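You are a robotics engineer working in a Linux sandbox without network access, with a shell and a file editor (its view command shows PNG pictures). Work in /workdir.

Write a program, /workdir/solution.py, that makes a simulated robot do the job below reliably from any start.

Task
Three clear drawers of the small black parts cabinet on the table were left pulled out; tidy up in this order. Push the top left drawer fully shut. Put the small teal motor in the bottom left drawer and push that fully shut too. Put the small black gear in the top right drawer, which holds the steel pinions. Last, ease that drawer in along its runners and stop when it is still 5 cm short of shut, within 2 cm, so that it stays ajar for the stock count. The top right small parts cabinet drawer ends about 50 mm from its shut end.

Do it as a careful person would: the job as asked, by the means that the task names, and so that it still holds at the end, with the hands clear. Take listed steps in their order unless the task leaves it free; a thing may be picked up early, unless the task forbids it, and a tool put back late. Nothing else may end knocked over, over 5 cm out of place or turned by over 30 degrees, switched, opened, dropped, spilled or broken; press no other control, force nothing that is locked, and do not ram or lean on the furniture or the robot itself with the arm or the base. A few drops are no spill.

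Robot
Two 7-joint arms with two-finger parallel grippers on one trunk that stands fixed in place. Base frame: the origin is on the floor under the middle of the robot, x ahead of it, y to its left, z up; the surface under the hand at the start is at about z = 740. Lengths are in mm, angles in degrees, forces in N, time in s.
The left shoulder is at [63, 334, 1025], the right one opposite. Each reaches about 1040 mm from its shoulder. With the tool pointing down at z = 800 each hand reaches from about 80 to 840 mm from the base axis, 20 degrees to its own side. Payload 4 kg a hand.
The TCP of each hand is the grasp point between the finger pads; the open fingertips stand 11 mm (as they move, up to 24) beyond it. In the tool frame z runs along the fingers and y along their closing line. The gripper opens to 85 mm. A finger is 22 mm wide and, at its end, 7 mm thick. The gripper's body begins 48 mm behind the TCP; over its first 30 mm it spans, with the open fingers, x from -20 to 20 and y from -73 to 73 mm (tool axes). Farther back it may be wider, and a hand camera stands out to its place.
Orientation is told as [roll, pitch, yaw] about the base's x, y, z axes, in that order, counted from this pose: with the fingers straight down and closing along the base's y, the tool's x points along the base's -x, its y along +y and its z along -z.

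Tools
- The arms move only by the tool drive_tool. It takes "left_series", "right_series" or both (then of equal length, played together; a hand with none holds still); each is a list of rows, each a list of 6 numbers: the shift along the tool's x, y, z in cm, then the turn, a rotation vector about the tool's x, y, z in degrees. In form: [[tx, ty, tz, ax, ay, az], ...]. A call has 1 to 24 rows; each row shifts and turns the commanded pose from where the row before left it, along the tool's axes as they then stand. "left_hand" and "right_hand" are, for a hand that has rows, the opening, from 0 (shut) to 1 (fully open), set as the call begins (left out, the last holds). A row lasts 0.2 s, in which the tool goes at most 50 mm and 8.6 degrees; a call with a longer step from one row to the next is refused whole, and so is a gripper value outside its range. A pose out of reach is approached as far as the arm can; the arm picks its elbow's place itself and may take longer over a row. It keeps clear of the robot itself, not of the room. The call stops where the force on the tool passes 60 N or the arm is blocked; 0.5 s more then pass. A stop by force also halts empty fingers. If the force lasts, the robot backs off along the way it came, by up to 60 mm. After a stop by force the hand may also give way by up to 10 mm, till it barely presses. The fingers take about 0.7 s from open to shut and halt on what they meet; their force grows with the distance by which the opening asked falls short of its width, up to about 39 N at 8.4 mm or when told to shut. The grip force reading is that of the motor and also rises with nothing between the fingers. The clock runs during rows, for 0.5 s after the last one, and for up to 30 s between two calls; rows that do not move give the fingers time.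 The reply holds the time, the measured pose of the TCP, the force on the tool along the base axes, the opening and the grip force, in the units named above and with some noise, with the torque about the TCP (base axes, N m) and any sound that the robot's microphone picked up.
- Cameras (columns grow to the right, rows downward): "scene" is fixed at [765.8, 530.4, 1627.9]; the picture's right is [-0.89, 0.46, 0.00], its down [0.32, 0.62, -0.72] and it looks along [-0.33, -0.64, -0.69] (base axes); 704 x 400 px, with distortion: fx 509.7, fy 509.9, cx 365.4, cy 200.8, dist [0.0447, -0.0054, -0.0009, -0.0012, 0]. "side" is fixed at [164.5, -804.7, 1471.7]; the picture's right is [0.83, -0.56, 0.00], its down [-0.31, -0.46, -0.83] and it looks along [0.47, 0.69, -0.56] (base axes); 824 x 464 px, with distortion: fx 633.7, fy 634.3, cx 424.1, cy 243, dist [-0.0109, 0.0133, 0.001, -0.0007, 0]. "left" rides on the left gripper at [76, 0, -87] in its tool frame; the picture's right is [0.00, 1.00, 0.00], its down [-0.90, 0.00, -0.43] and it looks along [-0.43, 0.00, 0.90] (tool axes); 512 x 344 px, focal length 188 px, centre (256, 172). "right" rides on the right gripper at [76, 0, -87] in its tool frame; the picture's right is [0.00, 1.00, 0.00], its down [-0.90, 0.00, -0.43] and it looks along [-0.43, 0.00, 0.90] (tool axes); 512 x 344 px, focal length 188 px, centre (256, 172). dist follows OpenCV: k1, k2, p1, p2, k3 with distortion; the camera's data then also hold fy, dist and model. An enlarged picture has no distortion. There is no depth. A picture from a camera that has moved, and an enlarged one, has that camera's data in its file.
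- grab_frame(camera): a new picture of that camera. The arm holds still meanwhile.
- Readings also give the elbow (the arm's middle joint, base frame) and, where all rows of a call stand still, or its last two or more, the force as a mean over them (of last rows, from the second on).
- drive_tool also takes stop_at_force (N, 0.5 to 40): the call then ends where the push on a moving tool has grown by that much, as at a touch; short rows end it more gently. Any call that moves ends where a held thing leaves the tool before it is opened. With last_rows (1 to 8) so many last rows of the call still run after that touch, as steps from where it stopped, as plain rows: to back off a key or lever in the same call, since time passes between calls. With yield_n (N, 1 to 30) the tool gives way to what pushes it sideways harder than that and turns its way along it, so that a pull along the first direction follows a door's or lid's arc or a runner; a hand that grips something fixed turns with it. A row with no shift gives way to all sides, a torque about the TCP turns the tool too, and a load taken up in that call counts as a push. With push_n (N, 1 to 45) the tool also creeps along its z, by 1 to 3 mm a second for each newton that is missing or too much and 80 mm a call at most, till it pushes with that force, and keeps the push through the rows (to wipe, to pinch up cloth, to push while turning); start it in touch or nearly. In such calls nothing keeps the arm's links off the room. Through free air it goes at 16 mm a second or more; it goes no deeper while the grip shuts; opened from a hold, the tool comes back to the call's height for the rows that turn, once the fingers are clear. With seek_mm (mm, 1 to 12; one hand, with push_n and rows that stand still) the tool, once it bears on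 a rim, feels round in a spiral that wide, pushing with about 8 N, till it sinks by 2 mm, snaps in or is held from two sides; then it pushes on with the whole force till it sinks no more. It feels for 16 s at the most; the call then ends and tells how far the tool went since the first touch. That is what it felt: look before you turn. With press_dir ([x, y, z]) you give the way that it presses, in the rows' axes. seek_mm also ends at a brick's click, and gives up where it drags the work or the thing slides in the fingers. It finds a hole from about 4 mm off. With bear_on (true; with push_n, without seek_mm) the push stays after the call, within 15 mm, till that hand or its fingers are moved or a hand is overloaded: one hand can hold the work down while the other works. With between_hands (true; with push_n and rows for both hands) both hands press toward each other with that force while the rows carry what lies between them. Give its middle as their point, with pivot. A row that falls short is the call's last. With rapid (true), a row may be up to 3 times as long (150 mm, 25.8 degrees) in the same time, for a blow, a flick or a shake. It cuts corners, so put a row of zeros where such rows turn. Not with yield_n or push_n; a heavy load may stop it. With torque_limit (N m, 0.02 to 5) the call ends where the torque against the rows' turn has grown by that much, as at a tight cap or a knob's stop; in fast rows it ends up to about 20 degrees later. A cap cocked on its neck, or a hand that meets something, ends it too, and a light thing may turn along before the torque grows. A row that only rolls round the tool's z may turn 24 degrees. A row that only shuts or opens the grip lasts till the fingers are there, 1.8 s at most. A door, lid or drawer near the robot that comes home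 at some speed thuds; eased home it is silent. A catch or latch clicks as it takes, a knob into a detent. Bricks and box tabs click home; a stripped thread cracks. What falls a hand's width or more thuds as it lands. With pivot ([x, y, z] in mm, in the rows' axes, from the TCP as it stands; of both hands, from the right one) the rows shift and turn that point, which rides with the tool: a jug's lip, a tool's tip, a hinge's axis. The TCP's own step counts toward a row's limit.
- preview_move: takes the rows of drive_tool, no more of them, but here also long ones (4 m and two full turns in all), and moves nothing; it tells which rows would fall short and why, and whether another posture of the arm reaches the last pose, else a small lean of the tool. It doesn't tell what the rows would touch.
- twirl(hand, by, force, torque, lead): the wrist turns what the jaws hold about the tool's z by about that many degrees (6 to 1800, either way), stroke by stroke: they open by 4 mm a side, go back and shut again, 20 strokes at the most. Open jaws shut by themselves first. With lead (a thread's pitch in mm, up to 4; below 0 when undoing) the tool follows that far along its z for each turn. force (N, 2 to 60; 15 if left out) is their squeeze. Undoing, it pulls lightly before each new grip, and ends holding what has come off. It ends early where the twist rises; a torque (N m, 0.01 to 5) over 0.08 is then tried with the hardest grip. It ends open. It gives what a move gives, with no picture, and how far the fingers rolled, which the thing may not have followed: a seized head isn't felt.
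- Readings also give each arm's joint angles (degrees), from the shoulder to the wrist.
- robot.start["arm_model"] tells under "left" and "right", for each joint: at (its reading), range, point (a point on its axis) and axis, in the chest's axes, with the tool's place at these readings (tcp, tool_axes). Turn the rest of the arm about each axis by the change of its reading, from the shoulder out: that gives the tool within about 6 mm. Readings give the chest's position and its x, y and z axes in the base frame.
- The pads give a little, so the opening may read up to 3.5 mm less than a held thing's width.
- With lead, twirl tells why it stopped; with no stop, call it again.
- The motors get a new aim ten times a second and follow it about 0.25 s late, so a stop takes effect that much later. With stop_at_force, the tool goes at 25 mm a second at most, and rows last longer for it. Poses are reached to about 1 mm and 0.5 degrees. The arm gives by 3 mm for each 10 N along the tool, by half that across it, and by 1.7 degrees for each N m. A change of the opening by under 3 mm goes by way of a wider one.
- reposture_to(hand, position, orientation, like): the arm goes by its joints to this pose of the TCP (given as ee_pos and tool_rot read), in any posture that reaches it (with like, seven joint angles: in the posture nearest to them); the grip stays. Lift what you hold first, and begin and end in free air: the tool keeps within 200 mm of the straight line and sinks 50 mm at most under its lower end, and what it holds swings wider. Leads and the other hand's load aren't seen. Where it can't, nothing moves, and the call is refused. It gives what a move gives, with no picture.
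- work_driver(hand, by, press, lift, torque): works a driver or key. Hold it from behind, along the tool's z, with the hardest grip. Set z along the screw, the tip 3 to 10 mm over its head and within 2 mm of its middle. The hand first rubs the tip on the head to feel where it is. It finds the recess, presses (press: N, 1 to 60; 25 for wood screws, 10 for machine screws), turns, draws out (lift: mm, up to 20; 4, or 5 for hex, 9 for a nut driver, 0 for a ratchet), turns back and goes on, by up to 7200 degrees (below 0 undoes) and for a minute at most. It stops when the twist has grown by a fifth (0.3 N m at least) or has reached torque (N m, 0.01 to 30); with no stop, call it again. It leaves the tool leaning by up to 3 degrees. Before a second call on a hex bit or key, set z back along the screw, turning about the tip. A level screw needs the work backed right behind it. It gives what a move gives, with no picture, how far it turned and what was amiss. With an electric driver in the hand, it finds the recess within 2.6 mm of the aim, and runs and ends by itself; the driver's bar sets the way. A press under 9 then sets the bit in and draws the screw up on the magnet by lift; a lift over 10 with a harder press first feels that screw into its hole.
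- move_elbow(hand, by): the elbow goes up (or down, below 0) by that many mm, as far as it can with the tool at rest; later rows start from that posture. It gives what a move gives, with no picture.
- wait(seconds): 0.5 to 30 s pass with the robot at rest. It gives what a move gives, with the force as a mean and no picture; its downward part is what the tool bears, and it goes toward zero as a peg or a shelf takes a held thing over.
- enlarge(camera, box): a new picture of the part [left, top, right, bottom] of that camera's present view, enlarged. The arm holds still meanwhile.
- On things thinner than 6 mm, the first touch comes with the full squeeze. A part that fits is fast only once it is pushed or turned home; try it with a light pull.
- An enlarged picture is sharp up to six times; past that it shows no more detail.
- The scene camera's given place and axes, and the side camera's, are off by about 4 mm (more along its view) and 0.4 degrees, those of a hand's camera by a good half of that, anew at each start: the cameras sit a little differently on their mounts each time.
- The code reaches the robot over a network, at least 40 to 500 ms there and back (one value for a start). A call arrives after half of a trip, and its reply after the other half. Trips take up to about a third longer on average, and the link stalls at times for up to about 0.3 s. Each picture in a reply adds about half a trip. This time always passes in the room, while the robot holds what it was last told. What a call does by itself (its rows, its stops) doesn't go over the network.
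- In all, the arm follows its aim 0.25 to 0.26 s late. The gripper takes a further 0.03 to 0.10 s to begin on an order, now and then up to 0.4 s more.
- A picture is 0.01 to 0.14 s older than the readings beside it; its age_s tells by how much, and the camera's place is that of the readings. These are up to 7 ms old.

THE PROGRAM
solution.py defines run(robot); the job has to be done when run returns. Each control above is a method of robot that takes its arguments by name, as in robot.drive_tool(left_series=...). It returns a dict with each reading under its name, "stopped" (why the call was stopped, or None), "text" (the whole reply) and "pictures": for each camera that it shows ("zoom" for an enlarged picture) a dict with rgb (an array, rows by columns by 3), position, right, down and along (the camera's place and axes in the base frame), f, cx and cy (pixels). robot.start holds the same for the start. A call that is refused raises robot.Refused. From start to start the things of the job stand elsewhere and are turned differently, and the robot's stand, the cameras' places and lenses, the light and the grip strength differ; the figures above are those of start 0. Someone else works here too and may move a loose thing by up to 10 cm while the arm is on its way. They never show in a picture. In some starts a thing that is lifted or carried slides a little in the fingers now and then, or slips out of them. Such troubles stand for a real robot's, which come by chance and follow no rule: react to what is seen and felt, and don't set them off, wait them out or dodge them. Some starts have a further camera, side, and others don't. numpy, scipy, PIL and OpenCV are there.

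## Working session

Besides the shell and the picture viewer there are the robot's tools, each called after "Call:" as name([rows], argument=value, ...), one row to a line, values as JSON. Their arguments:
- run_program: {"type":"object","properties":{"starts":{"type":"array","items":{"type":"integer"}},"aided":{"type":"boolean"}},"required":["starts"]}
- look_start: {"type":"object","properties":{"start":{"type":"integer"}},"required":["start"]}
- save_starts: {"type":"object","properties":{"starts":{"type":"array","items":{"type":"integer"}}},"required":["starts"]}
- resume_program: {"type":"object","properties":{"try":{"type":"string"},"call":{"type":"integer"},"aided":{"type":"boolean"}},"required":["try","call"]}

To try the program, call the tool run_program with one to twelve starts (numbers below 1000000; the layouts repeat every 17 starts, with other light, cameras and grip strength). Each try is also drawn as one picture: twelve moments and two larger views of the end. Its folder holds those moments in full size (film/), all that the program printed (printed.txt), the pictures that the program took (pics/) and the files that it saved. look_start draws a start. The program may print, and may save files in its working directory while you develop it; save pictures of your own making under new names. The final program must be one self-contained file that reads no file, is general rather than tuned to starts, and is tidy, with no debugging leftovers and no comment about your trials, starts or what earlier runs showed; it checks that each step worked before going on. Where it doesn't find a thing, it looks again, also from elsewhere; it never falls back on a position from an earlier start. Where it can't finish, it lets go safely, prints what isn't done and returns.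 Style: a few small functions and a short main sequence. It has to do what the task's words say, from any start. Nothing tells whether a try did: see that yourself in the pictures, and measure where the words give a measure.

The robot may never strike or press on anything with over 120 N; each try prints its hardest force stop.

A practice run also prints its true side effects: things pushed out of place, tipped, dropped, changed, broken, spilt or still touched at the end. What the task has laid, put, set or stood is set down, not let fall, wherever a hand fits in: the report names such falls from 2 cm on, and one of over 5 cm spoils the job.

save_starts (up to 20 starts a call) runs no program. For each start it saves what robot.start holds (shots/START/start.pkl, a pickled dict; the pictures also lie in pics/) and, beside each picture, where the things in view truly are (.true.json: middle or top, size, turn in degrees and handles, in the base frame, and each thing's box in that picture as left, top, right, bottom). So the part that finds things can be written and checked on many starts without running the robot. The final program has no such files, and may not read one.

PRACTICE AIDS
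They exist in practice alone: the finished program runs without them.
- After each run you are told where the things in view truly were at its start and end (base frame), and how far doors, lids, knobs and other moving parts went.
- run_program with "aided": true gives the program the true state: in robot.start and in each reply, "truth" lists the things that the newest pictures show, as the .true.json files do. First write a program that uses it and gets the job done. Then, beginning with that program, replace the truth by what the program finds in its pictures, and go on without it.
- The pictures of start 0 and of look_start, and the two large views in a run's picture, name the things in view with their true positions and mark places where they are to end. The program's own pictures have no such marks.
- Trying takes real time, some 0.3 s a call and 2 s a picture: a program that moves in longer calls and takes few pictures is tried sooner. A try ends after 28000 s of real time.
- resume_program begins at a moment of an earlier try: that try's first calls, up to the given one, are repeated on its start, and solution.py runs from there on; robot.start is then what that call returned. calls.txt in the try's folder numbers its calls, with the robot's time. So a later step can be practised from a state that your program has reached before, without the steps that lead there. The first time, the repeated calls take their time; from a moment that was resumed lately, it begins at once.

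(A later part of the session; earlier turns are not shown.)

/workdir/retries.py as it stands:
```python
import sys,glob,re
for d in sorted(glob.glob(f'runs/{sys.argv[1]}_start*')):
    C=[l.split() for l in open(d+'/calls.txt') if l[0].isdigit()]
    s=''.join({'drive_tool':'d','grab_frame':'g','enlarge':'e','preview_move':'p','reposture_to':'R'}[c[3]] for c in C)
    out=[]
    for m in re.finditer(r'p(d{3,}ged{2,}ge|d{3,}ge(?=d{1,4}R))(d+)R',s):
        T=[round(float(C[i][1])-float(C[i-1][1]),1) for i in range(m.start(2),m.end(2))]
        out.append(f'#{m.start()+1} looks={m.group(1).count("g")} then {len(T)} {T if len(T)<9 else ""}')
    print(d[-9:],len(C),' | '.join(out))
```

Call:
run_program(starts=[2006,2007,2008,2009,2010,2011,2012,2013,2014,2015,2016,2017])

```text
start 2006: the program ran to its end; ended at 328 s after 162 calls; force stops 0; side effects: none; picture: runs/031_start2006/film.png
truly, at the start (base frame, mm): top left small parts cabinet drawer middle [820.0, -223.0, 925.0], slid to 80.0 (shut 0.0, open 117.0); spare motor middle [415.0, 153.0, 756.0], turned -9.0 degrees; bottom left small parts cabinet drawer inside top [791.0, -223.0, 752.0], turned -90.0 degrees; bottom left small parts cabinet drawer middle [790.0, -223.0, 770.0], slid to 110.0 (shut 0.0, open 117.0); small spur gear middle [361.0, -146.0, 746.0], turned -40.0 degrees; top right small parts cabinet drawer inside top [791.0, -337.0, 906.0], turned -90.0 degrees; top right small parts cabinet drawer middle [790.0, -337.0, 925.0], slid to 110.0 (shut 0.0, open 117.0); pinion gear middle [743.0, -338.0, 912.0], turned -9.0 degrees; pinion gear middle [745.0, -363.0, 912.0], turned 83.0 degrees; pinion gear middle [748.0, -307.0, 912.0], turned 115.0 degrees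; parts scale tare button middle [524.0, -355.0, 759.0], slid to -0.0 (shut 0.0, open 2.0); pinion gear middle [773.0, -367.0, 912.0], turned -37.0 degrees; pinion gear middle [777.0, -337.0, 912.0], turned -113.0 degrees; pinion gear middle [778.0, -305.0, 912.0], turned 85.0 degrees; bearing bush middle [774.0, -255.0, 910.0], turned -62.0 degrees; nylon spacer middle [545.0, 90.0, 749.0], turned -90.0 degrees
truly, at the end (base frame, mm): top left small parts cabinet drawer middle [900.0, -223.0, 925.0], slid to -0.0 (shut 0.0, open 117.0); spare motor middle [879.0, -222.0, 768.0], turned -108.0 degrees; bottom left small parts cabinet drawer inside top [901.0, -223.0, 752.0], turned -90.0 degrees; bottom left small parts cabinet drawer middle [900.0, -223.0, 770.0], slid to -0.0 (shut 0.0, open 117.0); small spur gear middle [863.0, -350.0, 913.0], turned -97.0 degrees; top right small parts cabinet drawer inside top [851.0, -337.0, 906.0], turned -90.0 degrees; top right small parts cabinet drawer middle [849.0, -337.0, 925.0], slid to 50.8 (shut 0.0, open 117.0)
truly, parts that move: top left small parts cabinet drawer slides from 0 (shut) to 117 (open) mm: 80 at the start, -0 to 80 on the way, -0 at the end; bottom left small parts cabinet drawer slides from 0 (shut) to 117 (open) mm: 110 at the start, -0 to 110 on the way, -0 at the end; top right small parts cabinet drawer slides from 0 (shut) to 117 (open) mm: 110 at the start, 50.8 to 111.2 on the way, 50.8 at the end; parts scale tare button slides from 0 (shut) to 2 (open) mm: -0 at the start, -0 to -0 on the way, -0 at the end; middle left small parts cabinet drawer slides from 0 (shut) to 117 (open) mm: 0 at the start, 0 to 0 on the way, 0 at the end
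Done; the top right drawer is open by 49 mm.

start 2007: the program ran to its end; ended at 273 s after 162 calls; force stops 0; side effects: none; picture: runs/031_start2007/film.png
truly, at the start (base frame, mm): top left small parts cabinet drawer middle [920.0, -23.0, 925.0], slid to 80.0 (shut 0.0, open 117.0); spare motor middle [460.0, 239.0, 756.0], turned 89.0 degrees; bottom left small parts cabinet drawer inside top [891.0, -23.0, 752.0], turned -90.0 degrees; bottom left small parts cabinet drawer middle [890.0, -23.0, 770.0], slid to 110.0 (shut 0.0, open 117.0); small spur gear middle [578.0, 51.0, 746.0], turned -109.0 degrees; top right small parts cabinet drawer middle [890.0, -137.0, 925.0], slid to 110.0 (shut 0.0, open 117.0)
truly, at the end (base frame, mm): top left small parts cabinet drawer middle [1000.0, -23.0, 925.0], slid to -0.0 (shut 0.0, open 117.0); spare motor middle [980.0, -20.0, 768.0], turned 77.0 degrees; bottom left small parts cabinet drawer middle [1000.0, -23.0, 770.0], slid to -0.0 (shut 0.0, open 117.0); small spur gear middle [962.0, -149.0, 913.0], turned -143.0 degrees; top right small parts cabinet drawer inside top [951.0, -137.0, 906.0], turned -90.0 degrees; top right small parts cabinet drawer middle [949.0, -137.0, 925.0], slid to 50.8 (shut 0.0, open 117.0)
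truly, parts that move: top left small parts cabinet drawer slides from 0 (shut) to 117 (open) mm: 80 at the start, -0 to 80 on the way, -0 at the end; bottom left small parts cabinet drawer slides from 0 (shut) to 117 (open) mm: 110 at the start, -0 to 110 on the way, -0 at the end; top right small parts cabinet drawer slides from 0 (shut) to 117 (open) mm: 110 at the start, 50.8 to 110.4 on the way, 50.8 at the end; parts scale tare button slides from 0 (shut) to 2 (open) mm: -0 at the start, -0 to -0 on the way, -0 at the end; middle left small parts cabinet drawer slides from 0 (shut) to 117 (open) mm: 0 at the start, 0 to 0 on the way, 0 at the end; middle right small parts cabinet drawer slides from 0 (shut) to 117 (open) mm: 0 at the start, 0 to 0 on the way, 0 at the end
Done; the top right drawer is open by 51 mm.

start 2008: the program ran to its end; ended at 319 s after 162 calls; force stops 0; side effects: none; picture: runs/031_start2008/film.png
truly, at the start (base frame, mm): top left small parts cabinet drawer middle [870.0, -73.0, 925.0], slid to 80.0 (shut 0.0, open 117.0); spare motor middle [326.0, 60.0, 756.0], turned 83.0 degrees; bottom left small parts cabinet drawer inside top [841.0, -73.0, 752.0], turned -90.0 degrees; bottom left small parts cabinet drawer middle [840.0, -73.0, 770.0], slid to 110.0 (shut 0.0, open 117.0); small spur gear middle [541.0, 120.0, 746.0], turned 85.0 degrees; top right small parts cabinet drawer inside top [841.0, -187.0, 906.0], turned -90.0 degrees; top right small parts cabinet drawer middle [840.0, -187.0, 925.0], slid to 110.0 (shut 0.0, open 117.0); parts scale tare button middle [574.0, -205.0, 759.0], slid to -0.0 (shut 0.0, open 2.0)
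truly, at the end (base frame, mm): top left small parts cabinet drawer middle [950.0, -73.0, 925.0], slid to -0.0 (shut 0.0, open 117.0); spare motor middle [929.0, -75.0, 768.0], turned 72.0 degrees; bottom left small parts cabinet drawer middle [950.0, -73.0, 770.0], slid to -0.0 (shut 0.0, open 117.0); small spur gear middle [914.0, -201.0, 913.0], turned 83.0 degrees; top right small parts cabinet drawer inside top [900.0, -187.0, 906.0], turned -90.0 degrees; top right small parts cabinet drawer middle [898.0, -187.0, 925.0], slid to 51.5 (shut 0.0, open 117.0)
truly, parts that move: top left small parts cabinet drawer slides from 0 (shut) to 117 (open) mm: 80 at the start, -0 to 80 on the way, -0 at the end; bottom left small parts cabinet drawer slides from 0 (shut) to 117 (open) mm: 110 at the start, -0 to 110 on the way, -0 at the end; top right small parts cabinet drawer slides from 0 (shut) to 117 (open) mm: 110 at the start, 51.5 to 115.1 on the way, 51.5 at the end; parts scale tare button slides from 0 (shut) to 2 (open) mm: -0 at the start, -0 to -0 on the way, -0 at the end; middle left small parts cabinet drawer slides from 0 (shut) to 117 (open) mm: 0 at the start, 0 to 0 on the way, 0 at the end; middle right small parts cabinet drawer slides from 0 (shut) to 117 (open) mm: 0 at the start, 0 to 0 on the way, 0 at the end
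Done; the top right drawer is open by 52 mm.

start 2009: the program ran to its end; ended at 290 s after 165 calls; force stops 0; side effects: none; picture: runs/031_start2009/film.png
truly, at the start (base frame, mm): top left small parts cabinet drawer middle [770.0, -73.0, 925.0], slid to 80.0 (shut 0.0, open 117.0); spare motor middle [382.0, 259.0, 756.0], turned -80.0 degrees; bottom left small parts cabinet drawer inside top [741.0, -73.0, 752.0], turned -90.0 degrees; bottom left small parts cabinet drawer middle [740.0, -73.0, 770.0], slid to 110.0 (shut 0.0, open 117.0); small spur gear middle [346.0, 26.0, 746.0], turned 30.0 degrees; top right small parts cabinet drawer inside top [741.0, -187.0, 906.0], turned -90.0 degrees; top right small parts cabinet drawer middle [740.0, -187.0, 925.0], slid to 110.0 (shut 0.0, open 117.0); pinion gear middle [693.0, -188.0, 912.0], turned -9.0 degrees; pinion gear middle [696.0, -213.0, 912.0], turned 83.0 degrees; pinion gear middle [698.0, -157.0, 912.0], turned 115.0 degrees; pinion gear middle [723.0, -217.0, 912.0], turned -37.0 degrees; parts scale tare button middle [474.0, -205.0, 759.0], slid to -0.0 (shut 0.0, open 2.0); pinion gear middle [727.0, -187.0, 912.0], turned -113.0 degrees; bearing bush middle [724.0, -105.0, 910.0], turned -62.0 degrees; pinion gear middle [755.0, -160.0, 912.0], turned -178.0 degrees; parts scale middle [560.0, -150.0, 749.0], turned -90.0 degrees
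truly, at the end (base frame, mm): top left small parts cabinet drawer middle [850.0, -73.0, 925.0], slid to -0.0 (shut 0.0, open 117.0); spare motor middle [829.0, -69.0, 768.0], turned 72.0 degrees; bottom left small parts cabinet drawer middle [850.0, -73.0, 770.0], slid to -0.0 (shut 0.0, open 117.0); small spur gear middle [812.0, -200.0, 918.0], turned -17.0 degrees; top right small parts cabinet drawer inside top [801.0, -187.0, 906.0], turned -90.0 degrees; top right small parts cabinet drawer middle [800.0, -187.0, 925.0], slid to 50.3 (shut 0.0, open 117.0)
truly, parts that move: top left small parts cabinet drawer slides from 0 (shut) to 117 (open) mm: 80 at the start, -0 to 80 on the way, -0 at the end; bottom left small parts cabinet drawer slides from 0 (shut) to 117 (open) mm: 110 at the start, -0 to 110 on the way, -0 at the end; top right small parts cabinet drawer slides from 0 (shut) to 117 (open) mm: 110 at the start, 50.3 to 110 on the way, 50.3 at the end; parts scale tare button slides from 0 (shut) to 2 (open) mm: -0 at the start, -0 to -0 on the way, -0 at the end; middle left small parts cabinet drawer slides from 0 (shut) to 117 (open) mm: 0 at the start, 0 to 0 on the way, 0 at the end; middle right small parts cabinet drawer slides from 0 (shut) to 117 (open) mm: 0 at the start, 0 to 0 on the way, 0 at the end; bottom right small parts cabinet drawer slides from 0 (shut) to 117 (open) mm: 0 at the start, 0 to 0 on the way, 0 at the end; light switch rocker turns from -7 (shut) to 7 (open) degrees: 7 at the start, 7 to 7 on the way, 7 at the end
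Done; the top right drawer is open by 52 mm.

start 2010: the program ran to its end; ended at 320 s after 164 calls; force stops 0; side effects: none; picture: runs/031_start2010/film.png
truly, at the start (base frame, mm): top left small parts cabinet drawer middle [770.0, -73.0, 925.0], slid to 80.0 (shut 0.0, open 117.0); spare motor middle [327.0, 139.0, 756.0], turned -136.0 degrees; bottom left small parts cabinet drawer inside top [741.0, -73.0, 752.0], turned -90.0 degrees; bottom left small parts cabinet drawer middle [740.0, -73.0, 770.0], slid to 110.0 (shut 0.0, open 117.0); small spur gear middle [431.0, 23.0, 746.0], turned -73.0 degrees; top right small parts cabinet drawer middle [740.0, -187.0, 925.0], slid to 110.0 (shut 0.0, open 117.0); screw tub middle [530.0, 50.0, 758.0], turned -80.0 degrees
truly, at the end (base frame, mm): top left small parts cabinet drawer middle [850.0, -73.0, 925.0], slid to -0.0 (shut 0.0, open 117.0); spare motor middle [829.0, -71.0, 768.0], turned 70.0 degrees; bottom left small parts cabinet drawer inside top [852.0, -73.0, 752.0], turned -90.0 degrees; bottom left small parts cabinet drawer middle [850.0, -73.0, 770.0], slid to -0.0 (shut 0.0, open 117.0); small spur gear middle [814.0, -200.0, 913.0], turned -120.0 degrees; top right small parts cabinet drawer middle [800.0, -187.0, 925.0], slid to 49.8 (shut 0.0, open 117.0)
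truly, parts that move: top left small parts cabinet drawer slides from 0 (shut) to 117 (open) mm: 80 at the start, -0 to 80 on the way, -0 at the end; bottom left small parts cabinet drawer slides from 0 (shut) to 117 (open) mm: 110 at the start, -0 to 110.1 on the way, -0 at the end; top right small parts cabinet drawer slides from 0 (shut) to 117 (open) mm: 110 at the start, 49.8 to 110.8 on the way, 49.8 at the end; parts scale tare button slides from 0 (shut) to 2 (open) mm: -0 at the start, -0 to -0 on the way, -0 at the end; middle left small parts cabinet drawer slides from 0 (shut) to 117 (open) mm: 0 at the start, 0 to 0 on the way, 0 at the end; middle right small parts cabinet drawer slides from 0 (shut) to 117 (open) mm: 0 at the start, 0 to 0 on the way, 0 at the end
Done; the top right drawer is open by 49 mm.

start 2011: the program ran to its end; ended at 334 s after 200 calls; force stops 0; side effects: none; picture: runs/031_start2011/film.png
truly, at the start (base frame, mm): top left small parts cabinet drawer middle [820.0, 177.0, 925.0], slid to 80.0 (shut 0.0, open 117.0); spare motor middle [364.0, 512.0, 756.0], turned 53.0 degrees; bottom left small parts cabinet drawer inside top [792.0, 177.0, 752.0], turned -90.0 degrees; bottom left small parts cabinet drawer middle [790.0, 177.0, 770.0], slid to 110.0 (shut 0.0, open 117.0); small spur gear middle [353.0, 213.0, 746.0], turned -42.0 degrees; top right small parts cabinet drawer inside top [792.0, 63.0, 906.0], turned -90.0 degrees; top right small parts cabinet drawer middle [790.0, 63.0, 925.0], slid to 110.0 (shut 0.0, open 117.0); pinion gear middle [746.0, 37.0, 912.0], turned 83.0 degrees; pinion gear middle [743.0, 62.0, 912.0], turned -9.0 degrees; pinion gear middle [748.0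, 93.0, 912.0], turned 115.0 degrees; pinion gear middle [773.0, 33.0, 912.0], turned -37.0 degrees; parts scale tare button middle [524.0, 45.0, 759.0], slid to -0.0 (shut 0.0, open 2.0); pinion gear middle [777.0, 63.0, 912.0], turned -113.0 degrees; pinion gear middle [778.0, 95.0, 912.0], turned 85.0 degrees
truly, at the end (base frame, mm): top left small parts cabinet drawer middle [900.0, 177.0, 925.0], slid to -0.0 (shut 0.0, open 117.0); spare motor middle [880.0, 178.0, 768.0], turned 75.0 degrees; bottom left small parts cabinet drawer middle [900.0, 177.0, 770.0], slid to -0.0 (shut 0.0, open 117.0); small spur gear middle [860.0, 52.0, 919.0], turned -100.0 degrees; top right small parts cabinet drawer inside top [850.0, 63.0, 906.0], turned -90.0 degrees; top right small parts cabinet drawer middle [848.0, 63.0, 925.0], slid to 51.9 (shut 0.0, open 117.0); hand brush middle [610.0, -450.0, 999.0], turned -90.0 degrees
truly, parts that move: top left small parts cabinet drawer slides from 0 (shut) to 117 (open) mm: 80 at the start, -0 to 80 on the way, -0 at the end; bottom left small parts cabinet drawer slides from 0 (shut) to 117 (open) mm: 110 at the start, -0 to 110.3 on the way, -0 at the end; top right small parts cabinet drawer slides from 0 (shut) to 117 (open) mm: 110 at the start, 51.9 to 110 on the way, 51.9 at the end; parts scale tare button slides from 0 (shut) to 2 (open) mm: -0 at the start, -0 to -0 on the way, -0 at the end; top tool cabinet drawer slides from 0 (shut) to 375 (open) mm: 0 at the start, 0 to 0 on the way, 0 at the end; second tool cabinet drawer slides from 0 (shut) to 375 (open) mm: 0 at the start, 0 to 0 on the way, 0 at the end; middle left small parts cabinet drawer slides from 0 (shut) to 117 (open) mm: 0 at the start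, 0 to 0 on the way, 0 at the end
Done; the top right drawer is open by 52 mm.

start 2012: the program ran to its end; ended at 296 s after 187 calls; force stops 0; side effects: none; picture: runs/031_start2012/film.png
truly, at the start (base frame, mm): top left small parts cabinet drawer middle [870.0, -73.0, 925.0], slid to 80.0 (shut 0.0, open 117.0); spare motor middle [426.0, 172.0, 756.0], turned -101.0 degrees; bottom left small parts cabinet drawer inside top [841.0, -73.0, 752.0], turned -90.0 degrees; bottom left small parts cabinet drawer middle [840.0, -73.0, 770.0], slid to 110.0 (shut 0.0, open 117.0); small spur gear middle [383.0, -48.0, 746.0], turned 2.0 degrees; top right small parts cabinet drawer inside top [841.0, -187.0, 906.0], turned -90.0 degrees; top right small parts cabinet drawer middle [840.0, -187.0, 925.0], slid to 110.0 (shut 0.0, open 117.0); parts scale tare button middle [574.0, -205.0, 759.0], slid to -0.0 (shut 0.0, open 2.0)
truly, at the end (base frame, mm): top left small parts cabinet drawer middle [950.0, -73.0, 925.0], slid to -0.0 (shut 0.0, open 117.0); spare motor middle [930.0, -70.0, 768.0], turned -109.0 degrees; bottom left small parts cabinet drawer inside top [951.0, -73.0, 752.0], turned -90.0 degrees; bottom left small parts cabinet drawer middle [950.0, -73.0, 770.0], slid to -0.0 (shut 0.0, open 117.0); small spur gear middle [915.0, -199.0, 913.0], turned -35.0 degrees; top right small parts cabinet drawer inside top [901.0, -187.0, 906.0], turned -90.0 degrees; top right small parts cabinet drawer middle [899.0, -187.0, 925.0], slid to 50.3 (shut 0.0, open 117.0)
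truly, parts that move: top left small parts cabinet drawer slides from 0 (shut) to 117 (open) mm: 80 at the start, -0 to 80 on the way, -0 at the end; bottom left small parts cabinet drawer slides from 0 (shut) to 117 (open) mm: 110 at the start, -0 to 110.8 on the way, -0 at the end; top right small parts cabinet drawer slides from 0 (shut) to 117 (open) mm: 110 at the start, 50.3 to 112.3 on the way, 50.3 at the end; parts scale tare button slides from 0 (shut) to 2 (open) mm: -0 at the start, -0 to -0 on the way, -0 at the end; middle left small parts cabinet drawer slides from 0 (shut) to 117 (open) mm: 0 at the start, 0 to 0 on the way, 0 at the end
Done; the top right drawer is open by 50 mm.

start 2013: the program ran to its end; ended at 339 s after 162 calls; force stops 0; side effects: none; picture: runs/031_start2013/film.png
truly, at the start (base frame, mm): top left small parts cabinet drawer middle [920.0, -23.0, 925.0], slid to 80.0 (shut 0.0, open 117.0); spare motor middle [464.0, 62.0, 756.0], turned 38.0 degrees; bottom left small parts cabinet drawer inside top [891.0, -23.0, 752.0], turned -90.0 degrees; bottom left small parts cabinet drawer middle [890.0, -23.0, 770.0], slid to 110.0 (shut 0.0, open 117.0); small spur gear middle [573.0, 70.0, 746.0], turned -149.0 degrees; top right small parts cabinet drawer inside top [891.0, -137.0, 906.0], turned -90.0 degrees; top right small parts cabinet drawer middle [890.0, -137.0, 925.0], slid to 110.0 (shut 0.0, open 117.0)
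truly, at the end (base frame, mm): top left small parts cabinet drawer middle [1000.0, -23.0, 925.0], slid to -0.0 (shut 0.0, open 117.0); spare motor middle [981.0, -24.0, 768.0], turned 68.0 degrees; bottom left small parts cabinet drawer middle [1000.0, -23.0, 770.0], slid to -0.0 (shut 0.0, open 117.0); small spur gear middle [967.0, -150.0, 913.0], turned -175.0 degrees; top right small parts cabinet drawer inside top [953.0, -137.0, 906.0], turned -90.0 degrees; top right small parts cabinet drawer middle [951.0, -137.0, 925.0], slid to 48.8 (shut 0.0, open 117.0)
truly, parts that move: top left small parts cabinet drawer slides from 0 (shut) to 117 (open) mm: 80 at the start, -0 to 80 on the way, -0 at the end; bottom left small parts cabinet drawer slides from 0 (shut) to 117 (open) mm: 110 at the start, -0 to 110.4 on the way, -0 at the end; top right small parts cabinet drawer slides from 0 (shut) to 117 (open) mm: 110 at the start, 48.8 to 110.8 on the way, 48.8 at the end; parts scale tare button slides from 0 (shut) to 2 (open) mm: -0 at the start, -0 to -0 on the way, -0 at the end; middle left small parts cabinet drawer slides from 0 (shut) to 117 (open) mm: 0 at the start, 0 to 0 on the way, 0 at the end
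Done; the top right drawer is open by 48 mm.

start 2014: the program ran to its end; ended at 288 s after 163 calls; force stops 0; side effects: none; picture: runs/031_start2014/film.png
truly, at the start (base frame, mm): top left small parts cabinet drawer middle [776.0, -454.0, 925.0], slid to 80.0 (shut 0.0, open 117.0); spare motor middle [476.0, -2.0, 756.0], turned -174.0 degrees; bottom left small parts cabinet drawer inside top [756.0, -434.0, 752.0], turned -135.0 degrees; bottom left small parts cabinet drawer middle [754.0, -433.0, 770.0], slid to 110.0 (shut 0.0, open 117.0); small spur gear middle [577.0, -106.0, 746.0], turned -177.0 degrees; top right small parts cabinet drawer inside top [675.0, -515.0, 906.0], turned -135.0 degrees; top right small parts cabinet drawer middle [674.0, -514.0, 925.0], slid to 110.0 (shut 0.0, open 117.0)
truly, at the end (base frame, mm): top left small parts cabinet drawer middle [832.0, -511.0, 925.0], slid to -0.0 (shut 0.0, open 117.0); spare motor middle [820.0, -496.0, 768.0], turned 27.0 degrees; bottom left small parts cabinet drawer middle [832.0, -511.0, 770.0], slid to -0.0 (shut 0.0, open 117.0); small spur gear middle [715.0, -576.0, 913.0], turned 117.0 degrees; top right small parts cabinet drawer inside top [717.0, -557.0, 906.0], turned -135.0 degrees; top right small parts cabinet drawer middle [716.0, -556.0, 925.0], slid to 50.4 (shut 0.0, open 117.0)
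truly, parts that move: top left small parts cabinet drawer slides from 0 (shut) to 117 (open) mm: 80 at the start, -0 to 80 on the way, -0 at the end; bottom left small parts cabinet drawer slides from 0 (shut) to 117 (open) mm: 110 at the start, -0 to 110 on the way, -0 at the end; top right small parts cabinet drawer slides from 0 (shut) to 117 (open) mm: 110 at the start, 50.4 to 114.3 on the way, 50.4 at the end; parts scale tare button slides from 0 (shut) to 2 (open) mm: -0 at the start, -0 to -0 on the way, -0 at the end; middle left small parts cabinet drawer slides from 0 (shut) to 117 (open) mm: 0 at the start, 0 to 0 on the way, 0 at the end; middle right small parts cabinet drawer slides from 0 (shut) to 117 (open) mm: 0 at the start, 0 to 0 on the way, 0 at the end
Done; the top right drawer is open by 49 mm.

start 2015: the program ran to its end; ended at 335 s after 214 calls; force stops 0; side effects: none; picture: runs/031_start2015/film.png
truly, at the start (base frame, mm): top left small parts cabinet drawer middle [920.0, -423.0, 925.0], slid to 80.0 (shut 0.0, open 117.0); spare motor middle [504.0, -241.0, 756.0], turned -74.0 degrees; bottom left small parts cabinet drawer inside top [891.0, -423.0, 752.0], turned -90.0 degrees; bottom left small parts cabinet drawer middle [890.0, -423.0, 770.0], slid to 110.0 (shut 0.0, open 117.0); small spur gear middle [448.0, -361.0, 746.0], turned -68.0 degrees; top right small parts cabinet drawer inside top [891.0, -537.0, 906.0], turned -90.0 degrees; top right small parts cabinet drawer middle [890.0, -537.0, 925.0], slid to 110.0 (shut 0.0, open 117.0)
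truly, at the end (base frame, mm): top left small parts cabinet drawer middle [1000.0, -423.0, 925.0], slid to -0.0 (shut 0.0, open 117.0); spare motor middle [979.0, -420.0, 768.0], turned -111.0 degrees; bottom left small parts cabinet drawer inside top [1001.0, -423.0, 752.0], turned -90.0 degrees; bottom left small parts cabinet drawer middle [1000.0, -423.0, 770.0], slid to -0.0 (shut 0.0, open 117.0); small spur gear middle [962.0, -553.0, 913.0], turned -90.0 degrees; top right small parts cabinet drawer inside top [950.0, -537.0, 906.0], turned -90.0 degrees; top right small parts cabinet drawer middle [948.0, -537.0, 925.0], slid to 51.5 (shut 0.0, open 117.0)
truly, parts that move: top left small parts cabinet drawer slides from 0 (shut) to 117 (open) mm: 80 at the start, -0 to 80 on the way, -0 at the end; bottom left small parts cabinet drawer slides from 0 (shut) to 117 (open) mm: 110 at the start, -0 to 110 on the way, -0 at the end; top right small parts cabinet drawer slides from 0 (shut) to 117 (open) mm: 110 at the start, 51.5 to 111.3 on the way, 51.5 at the end; parts scale tare button slides from 0 (shut) to 2 (open) mm: -0 at the start, -0 to -0 on the way, -0 at the end; middle left small parts cabinet drawer slides from 0 (shut) to 117 (open) mm: 0 at the start, 0 to 0 on the way, 0 at the end; middle right small parts cabinet drawer slides from 0 (shut) to 117 (open) mm: 0 at the start, 0 to 0 on the way, 0 at the end
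Done; the top right drawer is open by 51 mm.

start 2016: the program ran to its end; ended at 295 s after 162 calls; force stops 0; side effects: none; picture: runs/031_start2016/film.png
truly, at the start (base frame, mm): top left small parts cabinet drawer middle [920.0, -23.0, 925.0], slid to 80.0 (shut 0.0, open 117.0); spare motor middle [476.0, 210.0, 756.0], turned -162.0 degrees; bottom left small parts cabinet drawer inside top [891.0, -23.0, 752.0], turned -90.0 degrees; bottom left small parts cabinet drawer middle [890.0, -23.0, 770.0], slid to 110.0 (shut 0.0, open 117.0); small spur gear middle [399.0, 26.0, 746.0], turned 171.0 degrees; top right small parts cabinet drawer inside top [891.0, -137.0, 906.0], turned -90.0 degrees; top right small parts cabinet drawer middle [890.0, -137.0, 925.0], slid to 110.0 (shut 0.0, open 117.0)
truly, at the end (base frame, mm): top left small parts cabinet drawer middle [1000.0, -23.0, 925.0], slid to -0.0 (shut 0.0, open 117.0); spare motor middle [981.0, -21.0, 768.0], turned -107.0 degrees; bottom left small parts cabinet drawer middle [1000.0, -23.0, 770.0], slid to -0.0 (shut 0.0, open 117.0); small spur gear middle [966.0, -149.0, 913.0], turned 160.0 degrees; top right small parts cabinet drawer inside top [952.0, -137.0, 906.0], turned -90.0 degrees; top right small parts cabinet drawer middle [950.0, -137.0, 925.0], slid to 49.9 (shut 0.0, open 117.0)
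truly, parts that move: top left small parts cabinet drawer slides from 0 (shut) to 117 (open) mm: 80 at the start, -0 to 80 on the way, -0 at the end; bottom left small parts cabinet drawer slides from 0 (shut) to 117 (open) mm: 110 at the start, -0 to 110 on the way, -0 at the end; top right small parts cabinet drawer slides from 0 (shut) to 117 (open) mm: 110 at the start, 49.9 to 111.9 on the way, 49.9 at the end; parts scale tare button slides from 0 (shut) to 2 (open) mm: -0 at the start, -0 to -0 on the way, -0 at the end; middle left small parts cabinet drawer slides from 0 (shut) to 117 (open) mm: 0 at the start, 0 to 0 on the way, 0 at the end; middle right small parts cabinet drawer slides from 0 (shut) to 117 (open) mm: 0 at the start, 0 to 0 on the way, 0 at the end
Done; the top right drawer is open by 50 mm.

start 2017: the program ran to its end; ended at 276 s after 165 calls; force stops 0; side effects: none; picture: runs/031_start2017/film.png
truly, at the start (base frame, mm): top left small parts cabinet drawer middle [770.0, 27.0, 925.0], slid to 80.0 (shut 0.0, open 117.0); spare motor middle [429.0, 281.0, 756.0], turned 62.0 degrees; bottom left small parts cabinet drawer inside top [742.0, 27.0, 752.0], turned -90.0 degrees; bottom left small parts cabinet drawer middle [740.0, 27.0, 770.0], slid to 110.0 (shut 0.0, open 117.0); small spur gear middle [352.0, 48.0, 746.0], turned 161.0 degrees; top right small parts cabinet drawer inside top [741.0, -87.0, 906.0], turned -90.0 degrees; top right small parts cabinet drawer middle [740.0, -87.0, 925.0], slid to 110.0 (shut 0.0, open 117.0); screw tub middle [530.0, 150.0, 758.0], turned -80.0 degrees; nylon spacer middle [495.0, 340.0, 749.0], turned -90.0 degrees; bearing bush middle [725.0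, 57.0, 910.0], turned -159.0 degrees
truly, at the end (base frame, mm): top left small parts cabinet drawer middle [850.0, 27.0, 925.0], slid to -0.0 (shut 0.0, open 117.0); spare motor middle [830.0, 29.0, 768.0], turned 72.0 degrees; bottom left small parts cabinet drawer middle [850.0, 27.0, 770.0], slid to -0.0 (shut 0.0, open 117.0); small spur gear middle [812.0, -102.0, 913.0], turned -147.0 degrees; top right small parts cabinet drawer inside top [799.0, -87.0, 906.0], turned -90.0 degrees; top right small parts cabinet drawer middle [798.0, -87.0, 925.0], slid to 52.0 (shut 0.0, open 117.0); hand brush middle [560.0, -600.0, 999.0], turned -90.0 degrees
truly, parts that move: top left small parts cabinet drawer slides from 0 (shut) to 117 (open) mm: 80 at the start, -0 to 80 on the way, -0 at the end; bottom left small parts cabinet drawer slides from 0 (shut) to 117 (open) mm: 110 at the start, -0 to 110 on the way, -0 at the end; top right small parts cabinet drawer slides from 0 (shut) to 117 (open) mm: 110 at the start, 52 to 111.1 on the way, 52 at the end; parts scale tare button slides from 0 (shut) to 2 (open) mm: -0 at the start, -0 to -0 on the way, -0 at the end; middle left small parts cabinet drawer slides from 0 (shut) to 117 (open) mm: 0 at the start, 0 to 0 on the way, 0 at the end; middle right small parts cabinet drawer slides from 0 (shut) to 117 (open) mm: 0 at the start, 0 to 0 on the way, 0 at the end
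Done; the top right drawer is open by 52 mm.
```

```bash
cd /workdir; python3 retries.py 031; cat runs/031_start2011/printed.txt; ls runs/031_start2011/ runs/031_start2011/film
```

```text
start2006 162 #54 looks=2 then 11  | #116 looks=2 then 11 
start2007 162 #54 looks=2 then 11  | #116 looks=2 then 11 
start2008 162 #54 looks=2 then 11  | #116 looks=2 then 11 
start2009 164 #55 looks=2 then 12  | #118 looks=2 then 11 
start2010 164 #55 looks=2 then 12  | #118 looks=2 then 11 
start2011 200 #63 looks=2 then 11  | #125 looks=2 then 3 [2.6, 2.3, 1.2] | #154 looks=2 then 11 
start2012 187 #54 looks=2 then 3 [1.7, 2.3, 1.2] | #79 looks=2 then 11  | #141 looks=2 then 11 
start2013 162 #54 looks=2 then 11  | #116 looks=2 then 11 
start2014 163 #54 looks=2 then 12  | #117 looks=2 then 11 
start2015 214 #66 looks=2 then 3 [1.7, 2.2, 1.3] | #91 looks=2 then 11  | #168 looks=2 then 11 
start2016 162 #54 looks=2 then 11  | #116 looks=2 then 11 
start2017 164 #55 looks=2 then 11  | #117 looks=2 then 11 
Done; the top right drawer is open by 52 mm.
runs/031_start2011/:
calls.txt
film
film.png
pics
printed.txt
solution.py

runs/031_start2011/film:
00_0s.png
01_23s.png
02_45s.png
03_66s.png
04_87s.png
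05_109s.png
06_130s.png
07_163s.png
08_192s.png
09_227s.png
10_284s.png
11_334s.png
```

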